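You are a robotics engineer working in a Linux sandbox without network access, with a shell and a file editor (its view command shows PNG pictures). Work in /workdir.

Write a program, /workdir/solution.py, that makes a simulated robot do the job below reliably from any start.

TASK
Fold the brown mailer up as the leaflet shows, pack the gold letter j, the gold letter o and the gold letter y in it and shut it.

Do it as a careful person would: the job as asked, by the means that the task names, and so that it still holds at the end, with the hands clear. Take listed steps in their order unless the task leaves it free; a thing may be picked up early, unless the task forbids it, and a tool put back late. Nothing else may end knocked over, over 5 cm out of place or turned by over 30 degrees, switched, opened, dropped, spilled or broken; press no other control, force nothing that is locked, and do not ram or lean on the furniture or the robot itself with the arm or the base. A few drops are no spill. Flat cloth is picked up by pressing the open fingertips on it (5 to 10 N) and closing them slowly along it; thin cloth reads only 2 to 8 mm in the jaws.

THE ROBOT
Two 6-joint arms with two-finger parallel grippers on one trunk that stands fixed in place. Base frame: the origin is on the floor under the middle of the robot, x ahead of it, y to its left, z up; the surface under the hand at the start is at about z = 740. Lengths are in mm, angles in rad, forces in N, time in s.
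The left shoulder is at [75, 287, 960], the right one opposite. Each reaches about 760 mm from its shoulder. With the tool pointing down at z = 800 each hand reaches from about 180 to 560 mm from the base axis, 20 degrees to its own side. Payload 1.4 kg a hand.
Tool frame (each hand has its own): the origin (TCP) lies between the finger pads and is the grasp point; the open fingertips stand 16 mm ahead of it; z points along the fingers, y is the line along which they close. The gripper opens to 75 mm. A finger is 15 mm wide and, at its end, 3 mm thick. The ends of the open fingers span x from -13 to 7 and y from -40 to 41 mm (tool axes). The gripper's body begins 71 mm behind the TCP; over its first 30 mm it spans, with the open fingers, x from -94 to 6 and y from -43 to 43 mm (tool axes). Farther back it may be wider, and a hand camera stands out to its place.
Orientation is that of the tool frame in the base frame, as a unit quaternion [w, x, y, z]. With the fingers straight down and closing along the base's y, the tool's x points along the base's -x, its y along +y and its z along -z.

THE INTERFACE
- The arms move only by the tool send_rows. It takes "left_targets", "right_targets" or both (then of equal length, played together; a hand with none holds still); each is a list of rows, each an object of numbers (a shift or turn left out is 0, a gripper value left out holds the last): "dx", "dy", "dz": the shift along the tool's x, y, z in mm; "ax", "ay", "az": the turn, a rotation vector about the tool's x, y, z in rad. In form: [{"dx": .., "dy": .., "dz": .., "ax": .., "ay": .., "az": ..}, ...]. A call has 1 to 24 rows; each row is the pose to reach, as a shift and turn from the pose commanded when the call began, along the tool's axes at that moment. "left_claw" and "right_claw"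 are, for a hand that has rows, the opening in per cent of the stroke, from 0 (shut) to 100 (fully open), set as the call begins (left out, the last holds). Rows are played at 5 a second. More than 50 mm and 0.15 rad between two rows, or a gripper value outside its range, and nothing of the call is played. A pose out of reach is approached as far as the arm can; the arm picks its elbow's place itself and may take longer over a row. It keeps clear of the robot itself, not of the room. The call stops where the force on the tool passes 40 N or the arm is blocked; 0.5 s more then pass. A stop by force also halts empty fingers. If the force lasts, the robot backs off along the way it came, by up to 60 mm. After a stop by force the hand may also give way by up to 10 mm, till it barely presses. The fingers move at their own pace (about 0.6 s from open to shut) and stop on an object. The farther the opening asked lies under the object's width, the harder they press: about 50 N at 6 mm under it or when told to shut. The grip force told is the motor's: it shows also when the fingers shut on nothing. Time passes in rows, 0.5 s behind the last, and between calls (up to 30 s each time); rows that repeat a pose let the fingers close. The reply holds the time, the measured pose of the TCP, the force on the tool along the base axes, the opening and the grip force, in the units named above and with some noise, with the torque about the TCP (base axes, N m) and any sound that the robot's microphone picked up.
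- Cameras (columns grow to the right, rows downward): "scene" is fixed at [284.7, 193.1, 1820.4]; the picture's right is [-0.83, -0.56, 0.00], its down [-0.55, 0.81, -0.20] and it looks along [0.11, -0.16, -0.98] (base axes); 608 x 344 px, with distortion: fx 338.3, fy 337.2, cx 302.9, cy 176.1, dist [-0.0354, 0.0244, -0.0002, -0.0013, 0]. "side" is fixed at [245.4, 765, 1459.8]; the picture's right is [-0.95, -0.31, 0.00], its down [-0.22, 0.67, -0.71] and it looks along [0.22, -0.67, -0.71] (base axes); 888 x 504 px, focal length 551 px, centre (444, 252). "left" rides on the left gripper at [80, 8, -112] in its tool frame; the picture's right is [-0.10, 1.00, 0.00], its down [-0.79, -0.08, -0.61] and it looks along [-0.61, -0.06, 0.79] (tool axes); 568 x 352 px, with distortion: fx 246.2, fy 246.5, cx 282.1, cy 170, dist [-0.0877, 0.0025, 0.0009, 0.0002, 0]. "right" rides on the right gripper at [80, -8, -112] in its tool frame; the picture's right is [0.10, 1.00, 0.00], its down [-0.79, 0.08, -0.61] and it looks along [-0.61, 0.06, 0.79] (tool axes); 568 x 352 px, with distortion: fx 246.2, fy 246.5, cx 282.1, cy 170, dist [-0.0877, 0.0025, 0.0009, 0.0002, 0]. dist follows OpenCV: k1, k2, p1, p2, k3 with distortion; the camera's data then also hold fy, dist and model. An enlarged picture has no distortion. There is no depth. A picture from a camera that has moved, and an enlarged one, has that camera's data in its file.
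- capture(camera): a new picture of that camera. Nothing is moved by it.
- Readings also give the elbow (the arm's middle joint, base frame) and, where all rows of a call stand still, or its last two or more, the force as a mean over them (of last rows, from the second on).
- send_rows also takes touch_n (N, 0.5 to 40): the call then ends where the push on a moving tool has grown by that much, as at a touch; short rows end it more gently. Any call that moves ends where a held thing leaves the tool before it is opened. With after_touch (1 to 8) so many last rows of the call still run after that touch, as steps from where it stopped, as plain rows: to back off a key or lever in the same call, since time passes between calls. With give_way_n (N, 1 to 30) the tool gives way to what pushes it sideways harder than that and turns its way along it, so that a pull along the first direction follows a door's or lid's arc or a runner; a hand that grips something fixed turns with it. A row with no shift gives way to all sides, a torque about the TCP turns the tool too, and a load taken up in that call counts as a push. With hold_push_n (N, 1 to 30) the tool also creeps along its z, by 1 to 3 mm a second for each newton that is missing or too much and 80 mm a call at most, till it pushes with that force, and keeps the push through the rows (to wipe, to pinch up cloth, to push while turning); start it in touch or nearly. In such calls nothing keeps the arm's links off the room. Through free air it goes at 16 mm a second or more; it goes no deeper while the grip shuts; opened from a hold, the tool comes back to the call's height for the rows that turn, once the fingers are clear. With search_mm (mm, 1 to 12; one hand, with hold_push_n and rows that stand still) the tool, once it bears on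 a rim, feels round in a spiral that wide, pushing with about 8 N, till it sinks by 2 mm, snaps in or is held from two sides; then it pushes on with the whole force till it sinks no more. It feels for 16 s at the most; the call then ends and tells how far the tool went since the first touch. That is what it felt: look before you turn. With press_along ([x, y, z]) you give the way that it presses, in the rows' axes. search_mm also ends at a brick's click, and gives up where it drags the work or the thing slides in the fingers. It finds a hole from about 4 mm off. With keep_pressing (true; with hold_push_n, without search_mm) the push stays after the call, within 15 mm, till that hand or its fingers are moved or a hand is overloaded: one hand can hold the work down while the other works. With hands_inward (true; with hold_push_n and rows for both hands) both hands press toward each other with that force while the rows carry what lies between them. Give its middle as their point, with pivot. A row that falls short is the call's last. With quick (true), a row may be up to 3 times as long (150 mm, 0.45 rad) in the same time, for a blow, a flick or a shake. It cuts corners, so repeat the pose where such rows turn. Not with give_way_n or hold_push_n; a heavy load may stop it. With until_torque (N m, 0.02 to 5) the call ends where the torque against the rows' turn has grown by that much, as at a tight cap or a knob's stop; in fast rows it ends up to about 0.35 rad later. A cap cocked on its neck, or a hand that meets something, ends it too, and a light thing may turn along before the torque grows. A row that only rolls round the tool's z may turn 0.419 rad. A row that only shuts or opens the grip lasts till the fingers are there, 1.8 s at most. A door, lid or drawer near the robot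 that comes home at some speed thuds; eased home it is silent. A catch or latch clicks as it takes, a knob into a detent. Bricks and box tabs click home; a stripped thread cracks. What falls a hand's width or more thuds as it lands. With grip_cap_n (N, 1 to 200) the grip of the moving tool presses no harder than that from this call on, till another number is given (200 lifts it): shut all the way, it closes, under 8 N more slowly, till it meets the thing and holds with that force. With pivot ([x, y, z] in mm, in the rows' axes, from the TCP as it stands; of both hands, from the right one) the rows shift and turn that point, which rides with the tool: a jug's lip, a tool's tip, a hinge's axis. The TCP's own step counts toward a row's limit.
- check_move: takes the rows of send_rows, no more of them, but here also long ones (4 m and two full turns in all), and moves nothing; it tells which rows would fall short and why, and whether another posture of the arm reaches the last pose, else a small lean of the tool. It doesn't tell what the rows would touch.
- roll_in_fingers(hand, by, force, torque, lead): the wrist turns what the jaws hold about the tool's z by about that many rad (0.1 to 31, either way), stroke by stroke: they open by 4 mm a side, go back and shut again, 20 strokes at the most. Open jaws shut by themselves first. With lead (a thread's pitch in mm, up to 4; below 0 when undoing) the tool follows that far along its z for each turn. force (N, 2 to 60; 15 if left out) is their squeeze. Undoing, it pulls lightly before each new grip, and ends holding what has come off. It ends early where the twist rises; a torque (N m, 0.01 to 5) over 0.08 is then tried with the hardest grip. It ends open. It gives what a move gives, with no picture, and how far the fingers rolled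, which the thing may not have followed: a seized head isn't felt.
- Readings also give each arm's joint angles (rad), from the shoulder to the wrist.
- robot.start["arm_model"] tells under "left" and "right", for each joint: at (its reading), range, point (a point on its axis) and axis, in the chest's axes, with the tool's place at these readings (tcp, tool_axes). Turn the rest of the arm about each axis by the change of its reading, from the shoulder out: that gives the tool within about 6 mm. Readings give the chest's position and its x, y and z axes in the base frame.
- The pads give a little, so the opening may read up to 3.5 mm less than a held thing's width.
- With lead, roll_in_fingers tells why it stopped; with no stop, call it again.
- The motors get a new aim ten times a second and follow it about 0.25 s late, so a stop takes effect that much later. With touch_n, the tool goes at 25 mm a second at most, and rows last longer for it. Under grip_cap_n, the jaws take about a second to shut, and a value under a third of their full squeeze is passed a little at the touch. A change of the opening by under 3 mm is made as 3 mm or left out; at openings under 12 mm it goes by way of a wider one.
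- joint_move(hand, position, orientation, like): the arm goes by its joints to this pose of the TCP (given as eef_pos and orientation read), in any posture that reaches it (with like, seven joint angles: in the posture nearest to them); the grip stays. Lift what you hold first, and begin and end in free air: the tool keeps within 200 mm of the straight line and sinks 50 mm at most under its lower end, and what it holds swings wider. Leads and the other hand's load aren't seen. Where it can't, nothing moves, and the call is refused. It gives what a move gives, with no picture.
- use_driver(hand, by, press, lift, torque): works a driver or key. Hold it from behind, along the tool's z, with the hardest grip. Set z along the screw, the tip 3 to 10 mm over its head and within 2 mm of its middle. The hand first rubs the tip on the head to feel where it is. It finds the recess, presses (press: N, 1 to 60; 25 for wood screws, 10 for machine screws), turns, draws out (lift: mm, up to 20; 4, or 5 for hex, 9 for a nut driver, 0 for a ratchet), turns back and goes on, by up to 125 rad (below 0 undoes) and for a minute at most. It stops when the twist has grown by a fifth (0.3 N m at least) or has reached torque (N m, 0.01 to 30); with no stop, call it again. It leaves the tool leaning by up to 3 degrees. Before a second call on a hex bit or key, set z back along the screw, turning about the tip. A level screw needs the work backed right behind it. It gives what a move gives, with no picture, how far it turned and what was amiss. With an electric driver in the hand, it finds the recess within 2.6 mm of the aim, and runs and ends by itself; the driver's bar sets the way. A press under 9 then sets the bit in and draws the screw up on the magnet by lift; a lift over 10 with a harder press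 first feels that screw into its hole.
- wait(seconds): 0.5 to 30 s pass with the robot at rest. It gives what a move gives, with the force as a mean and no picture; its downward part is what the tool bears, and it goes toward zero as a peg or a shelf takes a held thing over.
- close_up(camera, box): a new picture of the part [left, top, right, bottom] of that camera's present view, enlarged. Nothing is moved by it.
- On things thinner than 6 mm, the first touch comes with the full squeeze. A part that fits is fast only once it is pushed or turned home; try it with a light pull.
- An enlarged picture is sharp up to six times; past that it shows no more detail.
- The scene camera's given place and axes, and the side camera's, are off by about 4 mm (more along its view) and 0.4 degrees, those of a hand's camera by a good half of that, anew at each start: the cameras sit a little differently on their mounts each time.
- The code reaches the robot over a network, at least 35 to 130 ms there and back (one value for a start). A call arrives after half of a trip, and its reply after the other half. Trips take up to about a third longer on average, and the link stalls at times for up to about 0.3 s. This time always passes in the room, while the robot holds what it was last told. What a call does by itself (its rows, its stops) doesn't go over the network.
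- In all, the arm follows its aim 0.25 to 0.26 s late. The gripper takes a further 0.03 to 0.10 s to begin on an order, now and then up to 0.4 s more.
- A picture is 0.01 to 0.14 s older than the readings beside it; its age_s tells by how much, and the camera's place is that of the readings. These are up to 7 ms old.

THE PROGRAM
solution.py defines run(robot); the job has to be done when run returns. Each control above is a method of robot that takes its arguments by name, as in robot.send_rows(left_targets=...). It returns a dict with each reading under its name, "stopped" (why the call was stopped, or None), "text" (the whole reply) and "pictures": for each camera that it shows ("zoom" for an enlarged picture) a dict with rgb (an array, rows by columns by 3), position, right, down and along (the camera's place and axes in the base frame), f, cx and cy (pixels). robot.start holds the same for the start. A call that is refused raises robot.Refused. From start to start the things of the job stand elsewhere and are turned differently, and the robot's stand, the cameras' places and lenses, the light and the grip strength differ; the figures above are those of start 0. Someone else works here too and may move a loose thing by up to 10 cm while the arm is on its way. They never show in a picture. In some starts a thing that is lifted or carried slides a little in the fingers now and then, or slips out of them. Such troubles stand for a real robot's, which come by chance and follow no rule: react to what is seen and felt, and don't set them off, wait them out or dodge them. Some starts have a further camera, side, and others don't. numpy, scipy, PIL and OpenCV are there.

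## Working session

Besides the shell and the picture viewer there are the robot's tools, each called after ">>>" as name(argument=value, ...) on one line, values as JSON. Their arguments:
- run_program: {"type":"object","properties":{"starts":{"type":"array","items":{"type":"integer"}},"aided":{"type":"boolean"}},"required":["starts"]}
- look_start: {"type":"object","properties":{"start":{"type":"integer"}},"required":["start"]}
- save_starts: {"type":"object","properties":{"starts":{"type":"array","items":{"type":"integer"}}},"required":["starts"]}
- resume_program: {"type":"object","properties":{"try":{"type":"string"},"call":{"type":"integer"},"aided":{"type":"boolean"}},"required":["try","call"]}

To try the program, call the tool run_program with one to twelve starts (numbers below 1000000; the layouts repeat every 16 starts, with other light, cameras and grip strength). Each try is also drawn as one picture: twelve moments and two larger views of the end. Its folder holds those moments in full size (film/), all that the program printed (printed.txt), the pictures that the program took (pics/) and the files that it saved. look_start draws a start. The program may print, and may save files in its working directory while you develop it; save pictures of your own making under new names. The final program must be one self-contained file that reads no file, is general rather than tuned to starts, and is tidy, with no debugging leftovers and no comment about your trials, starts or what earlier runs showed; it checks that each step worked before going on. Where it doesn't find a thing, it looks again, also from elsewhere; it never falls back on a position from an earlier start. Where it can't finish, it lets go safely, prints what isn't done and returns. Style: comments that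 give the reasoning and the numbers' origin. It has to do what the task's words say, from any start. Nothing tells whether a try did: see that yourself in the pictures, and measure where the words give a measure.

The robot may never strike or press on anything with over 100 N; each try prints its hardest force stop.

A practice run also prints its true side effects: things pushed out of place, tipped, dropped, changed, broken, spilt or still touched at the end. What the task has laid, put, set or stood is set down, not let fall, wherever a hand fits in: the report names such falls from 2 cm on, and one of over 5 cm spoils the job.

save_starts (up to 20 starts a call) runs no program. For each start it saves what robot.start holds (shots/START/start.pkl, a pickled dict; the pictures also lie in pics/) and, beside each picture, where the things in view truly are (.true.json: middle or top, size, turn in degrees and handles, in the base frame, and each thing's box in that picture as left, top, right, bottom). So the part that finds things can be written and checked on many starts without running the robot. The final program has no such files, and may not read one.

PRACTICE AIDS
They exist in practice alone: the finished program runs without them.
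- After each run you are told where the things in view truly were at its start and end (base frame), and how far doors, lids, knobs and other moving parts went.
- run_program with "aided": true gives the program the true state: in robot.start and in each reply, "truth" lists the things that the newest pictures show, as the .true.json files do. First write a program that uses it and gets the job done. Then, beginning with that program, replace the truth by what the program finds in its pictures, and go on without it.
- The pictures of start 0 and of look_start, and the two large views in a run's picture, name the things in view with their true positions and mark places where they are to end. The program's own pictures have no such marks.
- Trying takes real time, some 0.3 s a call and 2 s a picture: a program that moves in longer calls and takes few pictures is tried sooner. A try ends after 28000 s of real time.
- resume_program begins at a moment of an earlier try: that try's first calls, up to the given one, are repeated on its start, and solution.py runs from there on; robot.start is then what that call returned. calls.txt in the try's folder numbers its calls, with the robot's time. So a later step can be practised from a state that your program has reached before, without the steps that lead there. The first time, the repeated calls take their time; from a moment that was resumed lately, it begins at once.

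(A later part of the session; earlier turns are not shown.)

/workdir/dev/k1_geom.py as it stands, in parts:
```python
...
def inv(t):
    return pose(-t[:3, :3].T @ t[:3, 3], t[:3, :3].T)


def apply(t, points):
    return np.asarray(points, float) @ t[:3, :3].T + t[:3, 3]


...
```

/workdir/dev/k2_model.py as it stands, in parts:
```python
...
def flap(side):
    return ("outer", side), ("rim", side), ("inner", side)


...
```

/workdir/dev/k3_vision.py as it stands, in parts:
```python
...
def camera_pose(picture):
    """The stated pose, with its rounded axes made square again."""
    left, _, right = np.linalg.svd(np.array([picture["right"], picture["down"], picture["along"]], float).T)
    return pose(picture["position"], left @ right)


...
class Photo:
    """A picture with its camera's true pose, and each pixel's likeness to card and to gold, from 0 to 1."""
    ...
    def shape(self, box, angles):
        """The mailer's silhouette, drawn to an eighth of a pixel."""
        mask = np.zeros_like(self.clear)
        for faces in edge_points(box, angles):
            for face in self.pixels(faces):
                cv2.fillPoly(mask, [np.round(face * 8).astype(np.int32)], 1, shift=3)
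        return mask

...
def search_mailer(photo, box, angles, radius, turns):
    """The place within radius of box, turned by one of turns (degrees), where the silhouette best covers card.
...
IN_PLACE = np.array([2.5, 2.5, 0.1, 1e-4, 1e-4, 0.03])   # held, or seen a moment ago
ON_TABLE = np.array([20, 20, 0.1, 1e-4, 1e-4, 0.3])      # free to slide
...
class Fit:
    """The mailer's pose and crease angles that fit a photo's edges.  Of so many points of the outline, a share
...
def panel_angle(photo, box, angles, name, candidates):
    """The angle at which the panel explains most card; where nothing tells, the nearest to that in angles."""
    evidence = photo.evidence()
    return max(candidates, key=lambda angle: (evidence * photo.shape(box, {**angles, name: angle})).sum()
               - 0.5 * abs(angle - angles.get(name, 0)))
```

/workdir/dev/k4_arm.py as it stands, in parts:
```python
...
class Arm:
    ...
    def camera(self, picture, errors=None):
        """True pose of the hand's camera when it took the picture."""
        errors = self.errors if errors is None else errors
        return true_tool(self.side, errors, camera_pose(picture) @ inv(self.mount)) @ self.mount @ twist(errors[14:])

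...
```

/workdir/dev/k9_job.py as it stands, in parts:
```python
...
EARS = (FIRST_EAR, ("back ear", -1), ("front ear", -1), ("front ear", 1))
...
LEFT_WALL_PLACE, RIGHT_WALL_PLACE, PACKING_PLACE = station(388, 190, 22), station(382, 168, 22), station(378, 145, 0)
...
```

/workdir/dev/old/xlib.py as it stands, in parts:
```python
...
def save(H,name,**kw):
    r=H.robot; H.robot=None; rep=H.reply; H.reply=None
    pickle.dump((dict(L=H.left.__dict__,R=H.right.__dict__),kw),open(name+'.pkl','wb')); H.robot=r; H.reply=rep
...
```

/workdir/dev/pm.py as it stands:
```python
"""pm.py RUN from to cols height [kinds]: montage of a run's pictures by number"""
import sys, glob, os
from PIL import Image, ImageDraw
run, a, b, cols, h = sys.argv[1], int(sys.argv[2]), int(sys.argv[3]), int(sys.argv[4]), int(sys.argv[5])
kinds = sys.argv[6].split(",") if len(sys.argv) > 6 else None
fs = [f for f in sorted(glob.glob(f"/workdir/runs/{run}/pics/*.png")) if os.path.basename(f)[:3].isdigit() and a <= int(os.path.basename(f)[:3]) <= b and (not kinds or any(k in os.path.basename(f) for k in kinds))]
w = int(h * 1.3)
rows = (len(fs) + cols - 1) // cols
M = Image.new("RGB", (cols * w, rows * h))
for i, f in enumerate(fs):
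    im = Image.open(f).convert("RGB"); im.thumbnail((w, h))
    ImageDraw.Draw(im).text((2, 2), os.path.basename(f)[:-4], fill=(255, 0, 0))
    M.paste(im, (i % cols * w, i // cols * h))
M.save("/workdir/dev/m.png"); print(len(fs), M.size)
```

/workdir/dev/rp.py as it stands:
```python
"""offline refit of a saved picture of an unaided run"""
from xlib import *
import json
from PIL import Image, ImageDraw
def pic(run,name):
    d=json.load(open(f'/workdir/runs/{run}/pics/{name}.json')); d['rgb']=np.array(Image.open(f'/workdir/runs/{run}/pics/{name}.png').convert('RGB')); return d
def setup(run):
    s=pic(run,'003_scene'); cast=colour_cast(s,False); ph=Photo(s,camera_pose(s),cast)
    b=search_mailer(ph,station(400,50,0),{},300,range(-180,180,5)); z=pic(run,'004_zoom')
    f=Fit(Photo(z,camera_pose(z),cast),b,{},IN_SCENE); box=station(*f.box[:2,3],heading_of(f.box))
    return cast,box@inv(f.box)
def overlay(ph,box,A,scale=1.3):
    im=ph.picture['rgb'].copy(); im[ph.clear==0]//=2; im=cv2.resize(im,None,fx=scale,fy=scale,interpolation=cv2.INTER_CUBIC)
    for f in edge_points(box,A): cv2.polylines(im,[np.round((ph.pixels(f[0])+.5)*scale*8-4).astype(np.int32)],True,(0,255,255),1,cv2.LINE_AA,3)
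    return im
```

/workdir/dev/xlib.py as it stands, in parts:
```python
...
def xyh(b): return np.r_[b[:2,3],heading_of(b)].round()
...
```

View /workdir/dev/m.png

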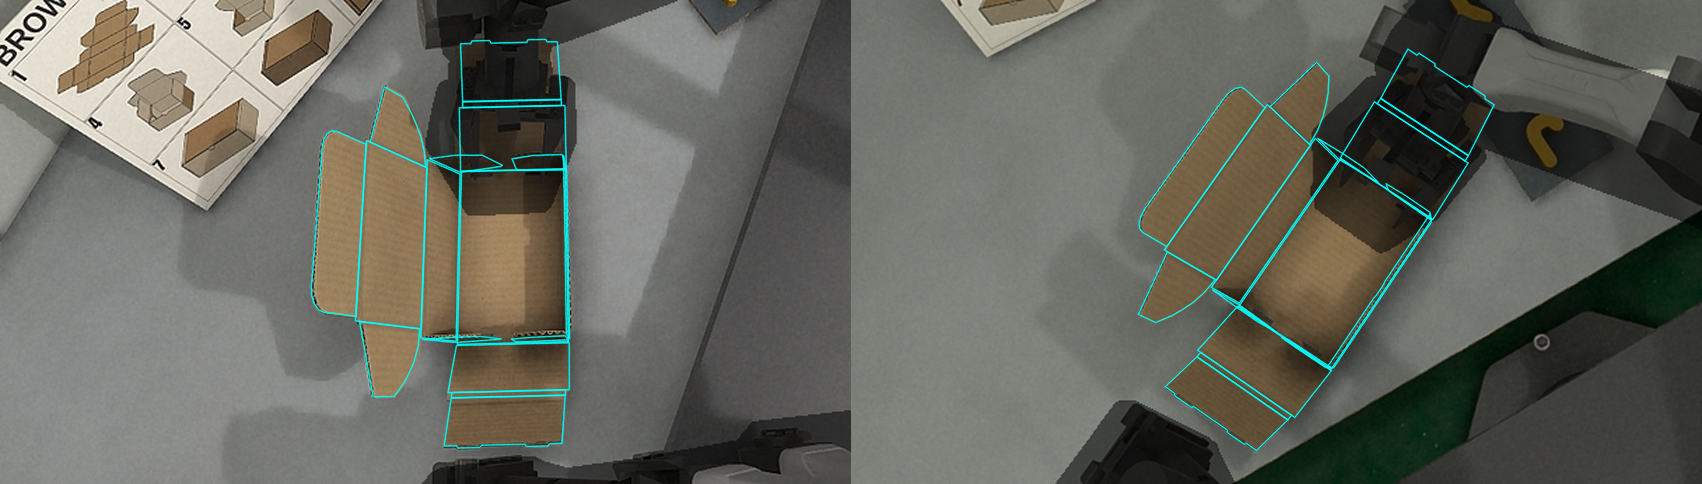

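```bash
cd /workdir/dev && python3 pm.py 077_start228 444 560 5 260; sed -n 395,470p ../runs/077_start228/calls.txt | awk '{printf "%s %s %s; ", $1,$2,$4}'
```

```text
16 (1690, 1040)
395 703.6 joint_move; 396 703.7 close_up; 397 707.2 send_rows; 398 708.1 send_rows; 399 708.2 close_up; 400 710.1 send_rows; 401 712.1 send_rows; 402 712.2 close_up; 403 714.2 send_rows; 404 718.6 send_rows; 405 718.7 close_up; 406 724.3 send_rows; 407 726.7 send_rows; 408 727.8 send_rows; 409 729.2 send_rows; 410 730.8 send_rows; 411 732.3 send_rows; 412 733.5 send_rows; 413 735.2 send_rows; 414 736.9 send_rows; 415 738.2 send_rows; 416 740.2 send_rows; 417 741.8 send_rows; 418 742.6 send_rows; 419 743.9 send_rows; 420 746.8 send_rows; 421 748.3 send_rows; 422 749.4 send_rows; 423 750.5 send_rows; 424 751.7 send_rows; 425 753.0 send_rows; 426 756.0 send_rows; 427 757.4 send_rows; 428 758.1 send_rows; 429 759.3 send_rows; 430 761.5 send_rows; 431 763.2 send_rows; 432 764.0 send_rows; 433 765.1 send_rows; 434 767.3 send_rows; 435 769.2 send_rows; 436 772.2 send_rows; 437 773.0 joint_move; 438 778.6 send_rows; 439 779.4 joint_move; 440 779.4 close_up; 441 783.0 send_rows; 442 784.0 send_rows; 443 784.0 close_up; 444 786.3 send_rows; 445 788.3 send_rows; 446 788.3 close_up; 447 790.7 send_rows; 448 795.6 send_rows; 449 795.6 close_up; 450 801.1 send_rows; 451 803.5 send_rows; 452 804.7 send_rows; 453 806.0 send_rows; 454 807.6 send_rows; 455 809.0 send_rows; 456 810.7 send_rows; 457 811.9 send_rows; 458 813.2 send_rows; 459 814.0 send_rows; 460 815.2 send_rows; 461 817.3 send_rows; 462 819.1 send_rows; 463 820.0 send_rows; 464 821.2 send_rows; 465 823.4 send_rows; 466 825.2 send_rows; 467 827.1 send_rows; 468 828.9 send_rows; 469 829.6 joint_move; 470 835.1 send_rows; 
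```

View /workdir/dev/m.png

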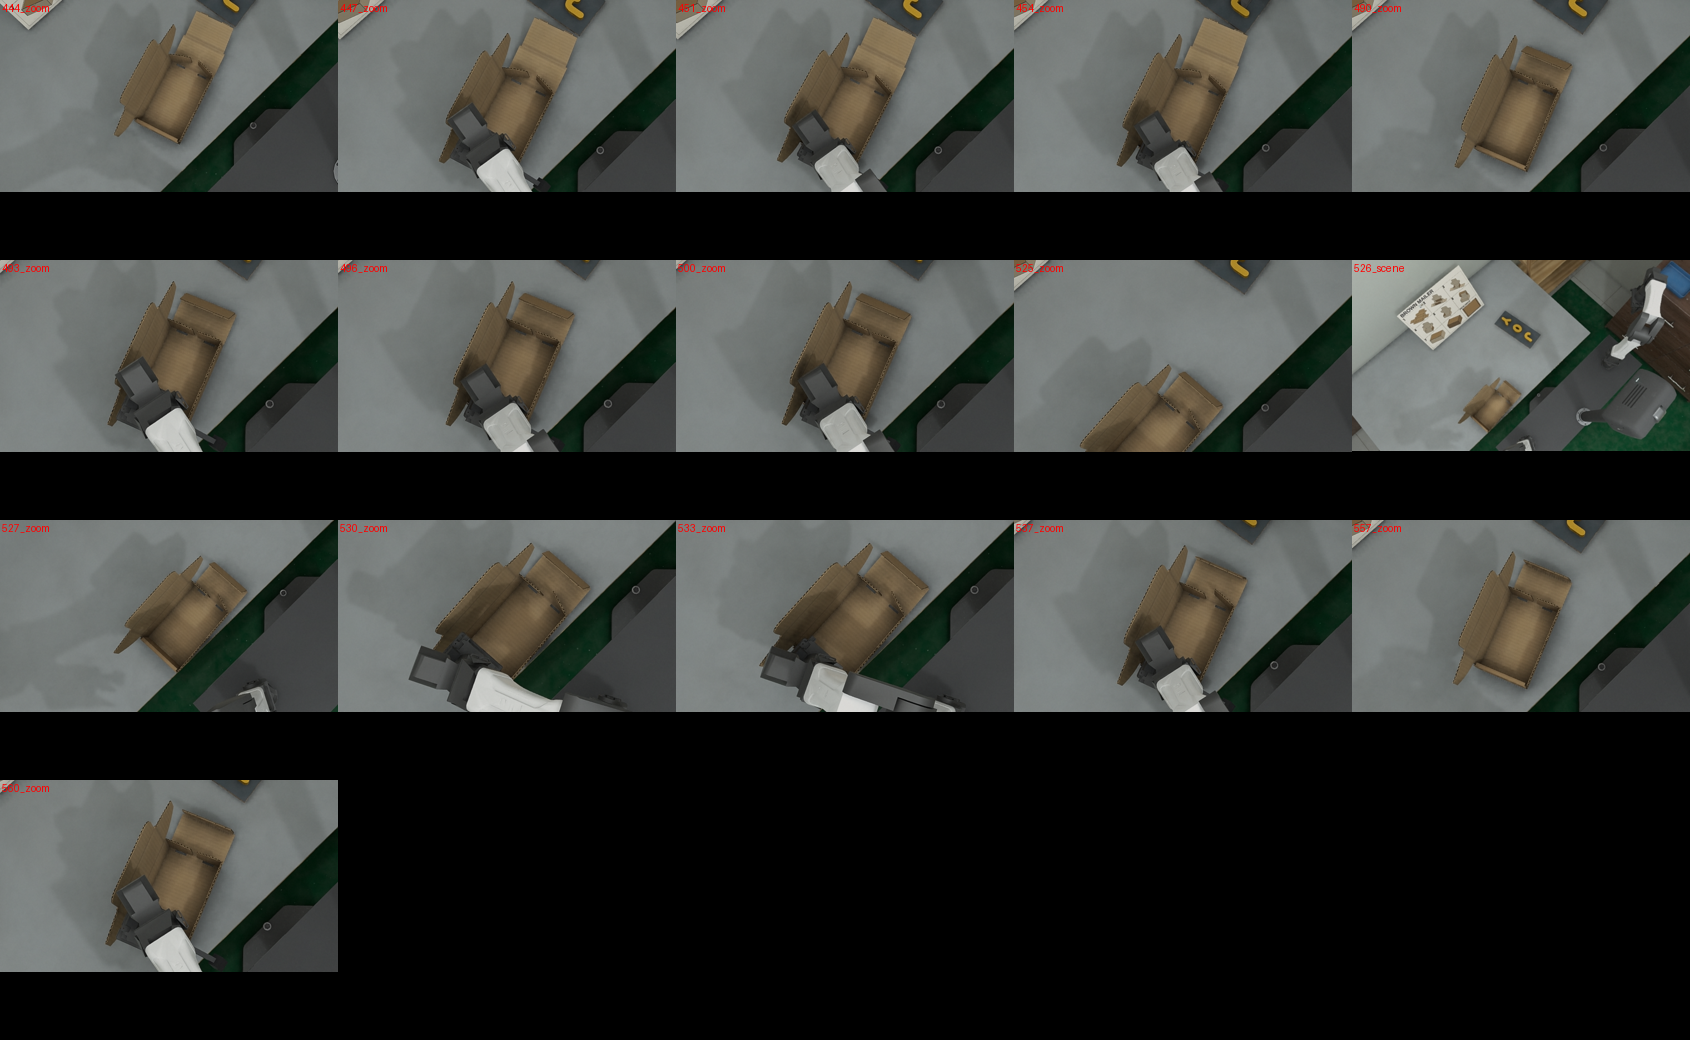

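```bash
cd /workdir/dev && cat > t21.py <<'EOF'
from rp import *
import glob
def state():
    A=dict.fromkeys(EARS,90); A.update(zip(flap(1),(90,90,90))); A.update(zip(flap(-1),(19,1,22))); A.update(front=87,back=87); return A
ims=[]
for s in (228,225,221,222,223,224,226,227,229,231):
    run='077_start%d'%s; cast,err=setup(run)
    N=sorted(int(os.path.basename(f)[:3]) for f in glob.glob('/workdir/runs/%s/pics/*_zoom.png'%run))
    n=[b for a,b in zip(N,N[1:]) if b-a>24 and a>280][0]
    z=pic(run,'%d_zoom'%n); ph=Photo(z,err@camera_pose(z),cast); A=state()
    b=search_mailer(ph,LEFT_WALL_PLACE,A,60,range(-8,9,2))
    play=dict.fromkeys(("lid", "tuck", ("wing", 1), ("wing", -1)), 3); play.update({k:6 for k in A}); play.update(dict.fromkeys(flap(1),1.5))
    b=Fit(ph,b,A,ON_TABLE,play).box
    f0=Fit(ph,b,A,IN_PLACE,play); b=f0.box; B=dict(A); o=('outer',-1); i=('inner',-1)
    B[o]=panel_angle(ph,b,B,o,range(0,105,4)); f=Fit(ph,b,B,IN_PLACE,play)
    print(run,n,xyh(f.box),'first fit o%.0f i%.0f %.2f'%(f0.angles[o],f0.angles[i],f0.share),'scan',B[o],'fit o%.0f i%.0f %.2f'%(f.angles[o],f.angles[i],f.share),'eye',apply(inv(f.box),ph.camera[:3,3]).round())
    if len(ims)<2: ims.append(overlay(ph,f.box,f.angles,1.4))
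h=min(i.shape[0] for i in ims); Image.fromarray(np.hstack([i[:h] for i in ims])).save('m.png')
EOF
python3 t21.py; ls ../runs/077_start228/film
```

```text
077_start228 444 [403. 180.  20.] first fit o15 i21 0.99 scan 12 fit o14 i21 1.00 eye [-185.  133. 1437.]
077_start225 473 [403. 185.  20.] first fit o18 i19 0.98 scan 12 fit o17 i19 0.98 eye [-157. -421. 1129.]
077_start221 381 [409. 180.  18.] first fit o20 i21 0.99 scan 16 fit o20 i21 0.99 eye [ 159. -210. 1139.]
077_start222 395 [415. 188.  20.] first fit o20 i20 1.00 scan 16 fit o20 i20 1.00 eye [-230. -299. 1123.]
077_start223 415 [410. 179.  20.] first fit o20 i19 1.00 scan 16 fit o20 i19 1.00 eye [-100.   30. 1078.]
077_start224 420 [418. 180.  22.] first fit o20 i21 0.98 scan 16 fit o19 i21 0.98 eye [  83. -133. 1085.]
077_start226 433 [413. 174.  18.] first fit o19 i20 1.00 scan 16 fit o19 i20 1.00 eye [-387. -331. 1081.]
077_start227 395 [395. 195.  18.] first fit o18 i20 1.00 scan 12 fit o18 i20 1.00 eye [-131.   70. 1124.]
077_start229 413 [390. 180.  19.] first fit o23 i20 0.97 scan 16 fit o22 i20 0.97 eye [ -59.  200. 1116.]
077_start231 422 [400. 178.  15.] first fit o20 i20 1.00 scan 16 fit o19 i20 1.00 eye [  63.  -25. 1041.]
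00_0s.png
01_32s.png
02_70s.png
03_115s.png
04_165s.png
05_240s.png
06_374s.png
07_519s.png
08_675s.png
09_791s.png
10_883s.png
11_999s.png
```

View /workdir/dev/m.png

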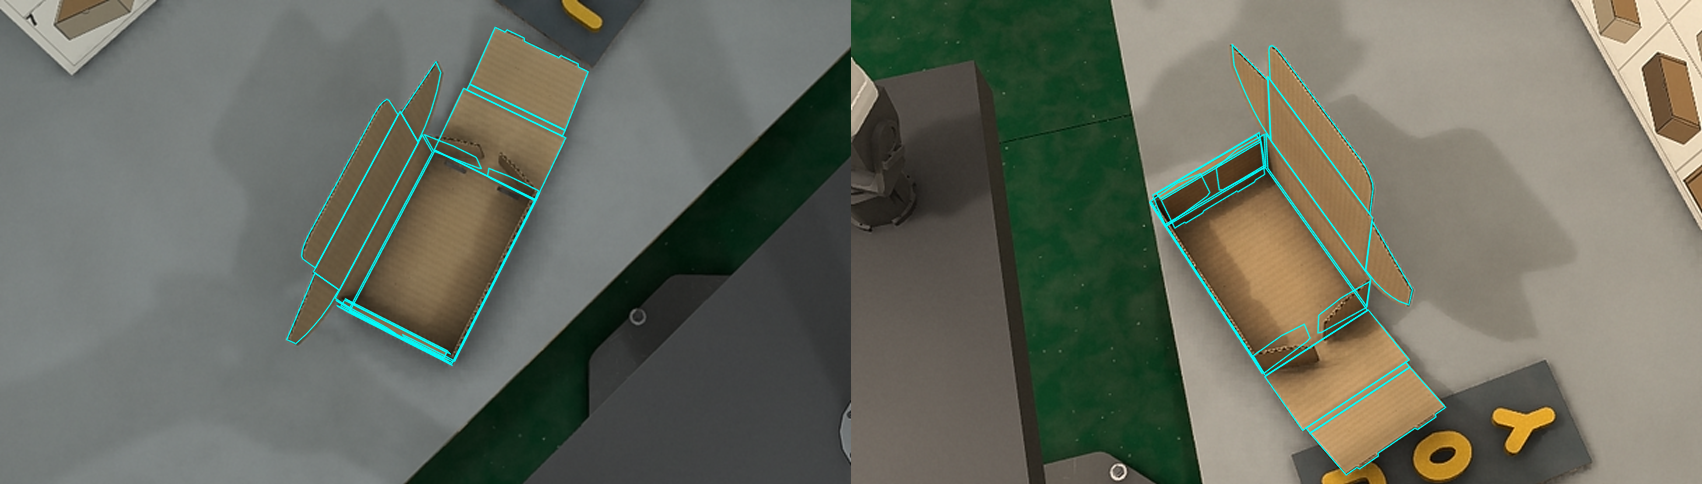

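```bash
cd /workdir && for d in runs/060_start* runs/069_start* runs/070_* runs/075_*; do echo ${d:5} $(grep -E "kept roll1" $d/log.txt | head -1 | grep -oE "box\[[^]]*\]|R[fb]e=[0-9]+|Lt=[0-9]+" | tr '\n' ' ') '| seats' $(awk '/kept build_left/{exit} /seat b0 N12/{n++} END{print n}' $d/log.txt) '|' $(grep -E "kept build_left" $d/log.txt | head -1 | grep -oE "box\[[^]]*\]|R[fb]e=[0-9]+|Ro=[0-9]+" | tr '\n' ' '); done; cd dev; python3 - <<'EOF'
import glob,os
for s in range(221,233):
    N=sorted(int(os.path.basename(f)[:3]) for f in glob.glob('/workdir/runs/077_start%d/pics/*_zoom.png'%s))
    print(s,[(a,b-a) for a,b in zip(N,N[1:]) if b-a>22 and a>280][:3])
EOF
grep -n "ear" k2_model.py | head
```

```text
060_start149 box[400. 182. 23.] Lt=98 Rbe=94 Rfe=92 | seats 2 | box[410. 169. 20.]
060_start159 box[388. 190. 22.] Lt=92 Rbe=98 Rfe=92 | seats 1 | box[399. 178. 20.]
060_start160 box[405. 188. 21.] Lt=98 Rfe=93 Rbe=95 | seats 1 | box[430. 184. 21.]
060_start161 box[387. 191. 23.] Lt=98 Rbe=87 Rfe=92 | seats 1 | box[397. 191. 20.]
060_start162 box[402. 185. 26.] Lt=96 Rbe=94 Rfe=91 | seats 1 | box[410. 179. 23.]
060_start163 box[399. 191. 22.] Lt=98 Rfe=90 Rbe=92 | seats 1 | box[411. 184. 18.]
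060_start167 box[392. 188. 18.] Lt=98 Rfe=91 Rbe=93 | seats 1 | box[401. 182. 15.]
060_start168 box[406. 190. 25.] Lt=98 Rbe=99 Rfe=95 | seats 1 | box[417. 180. 21.]
060_start169 box[403. 178. 23.] Lt=98 Rbe=92 Rfe=93 | seats 2 | box[411. 170. 21.]
060_start171 box[391. 186. 20.] Lt=98 Rfe=91 Rbe=93 | seats 1 | box[402. 181. 19.]
060_start172 box[392. 185. 20.] Lt=99 Rfe=95 Rbe=91 | seats 1 | box[403. 177. 17.]
060_start173 box[402. 192. 22.] Lt=98 Rfe=92 Rbe=93 | seats 2 | box[412. 188. 21.]
069_start200 box[405. 193. 28.] Lt=94 Rbe=90 Rfe=93 | seats 1 | box[416. 186. 25.]
069_start204 box[396. 189. 22.] Lt=70 Rfe=91 Rbe=90 | seats 4 |
069_start206 box[389. 200. 21.] Lt=71 Rfe=90 Rbe=82 | seats 2 | box[397. 189. 20.]
069_start208 box[394. 189. 20.] Lt=72 Rfe=90 Rbe=90 | seats 3 | box[398. 185. 20.]
069_start209 box[406. 202. 22.] Lt=70 Rfe=92 Rbe=84 | seats 3 | box[415. 193. 21.]
069_start211 box[410. 195. 18.] Lt=71 Rfe=88 Rbe=90 | seats 3 | box[412. 186. 16.]
069_start212 box[391. 192. 23.] Lt=72 Rfe=90 Rbe=90 | seats 1 | box[402. 185. 21.]
069_start213 box[389. 188. 22.] Lt=71 Rfe=89 Rbe=88 | seats 1 | box[399. 182. 19.]
069_start214 box[394. 187. 23.] Lt=69 Rfe=89 Rbe=89 | seats 2 | box[401. 178. 22.]
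069_start215 box[399. 187. 19.] Lt=71 Rfe=88 Rbe=89 | seats 2 | box[403. 181. 18.]
069_start216 box[406. 196. 25.] Lt=70 Rfe=88 Rbe=90 | seats 1 | box[418. 187. 21.]
069_start220 box[395. 190. 23.] Lt=70 Rfe=89 Rbe=88 | seats 4 |
070_start204 box[395. 191. 23.] Lt=95 Rfe=90 Rbe=90 | seats 1 | box[410. 180. 21.]
075_start204 box[396. 189. 22.] Lt=85 Rfe=89 Rbe=89 | seats 1 | box[410. 179. 19.]
221 [(343, 38), (390, 30), (629, 24)]
222 [(362, 33), (404, 24), (616, 25)]
223 [(387, 28), (425, 29), (639, 25)]
224 [(374, 46), (431, 31), (651, 27)]
225 [(372, 101), (507, 23), (749, 25)]
226 [(385, 48), (442, 35), (664, 25)]
227 [(362, 33), (404, 25), (617, 24)]
228 [(365, 79), (454, 36), (500, 25)]
229 [(369, 44), (423, 27), (631, 25)]
230 []
231 [(385, 37), (432, 51), (668, 25)]
232 []
34:    ear = [(134, EAR_V), (132, 127.7), (118, EAR_END), (68.3, EAR_END), (64.3, 148.3), (64.3, EAR_V)]
40:                ("front ear", "front", EAR_V, [(-u, v) for u, v in ear]),
41:                ("back ear", "back", EAR_V, ear),
83:def card_clearance(points, angles):
```

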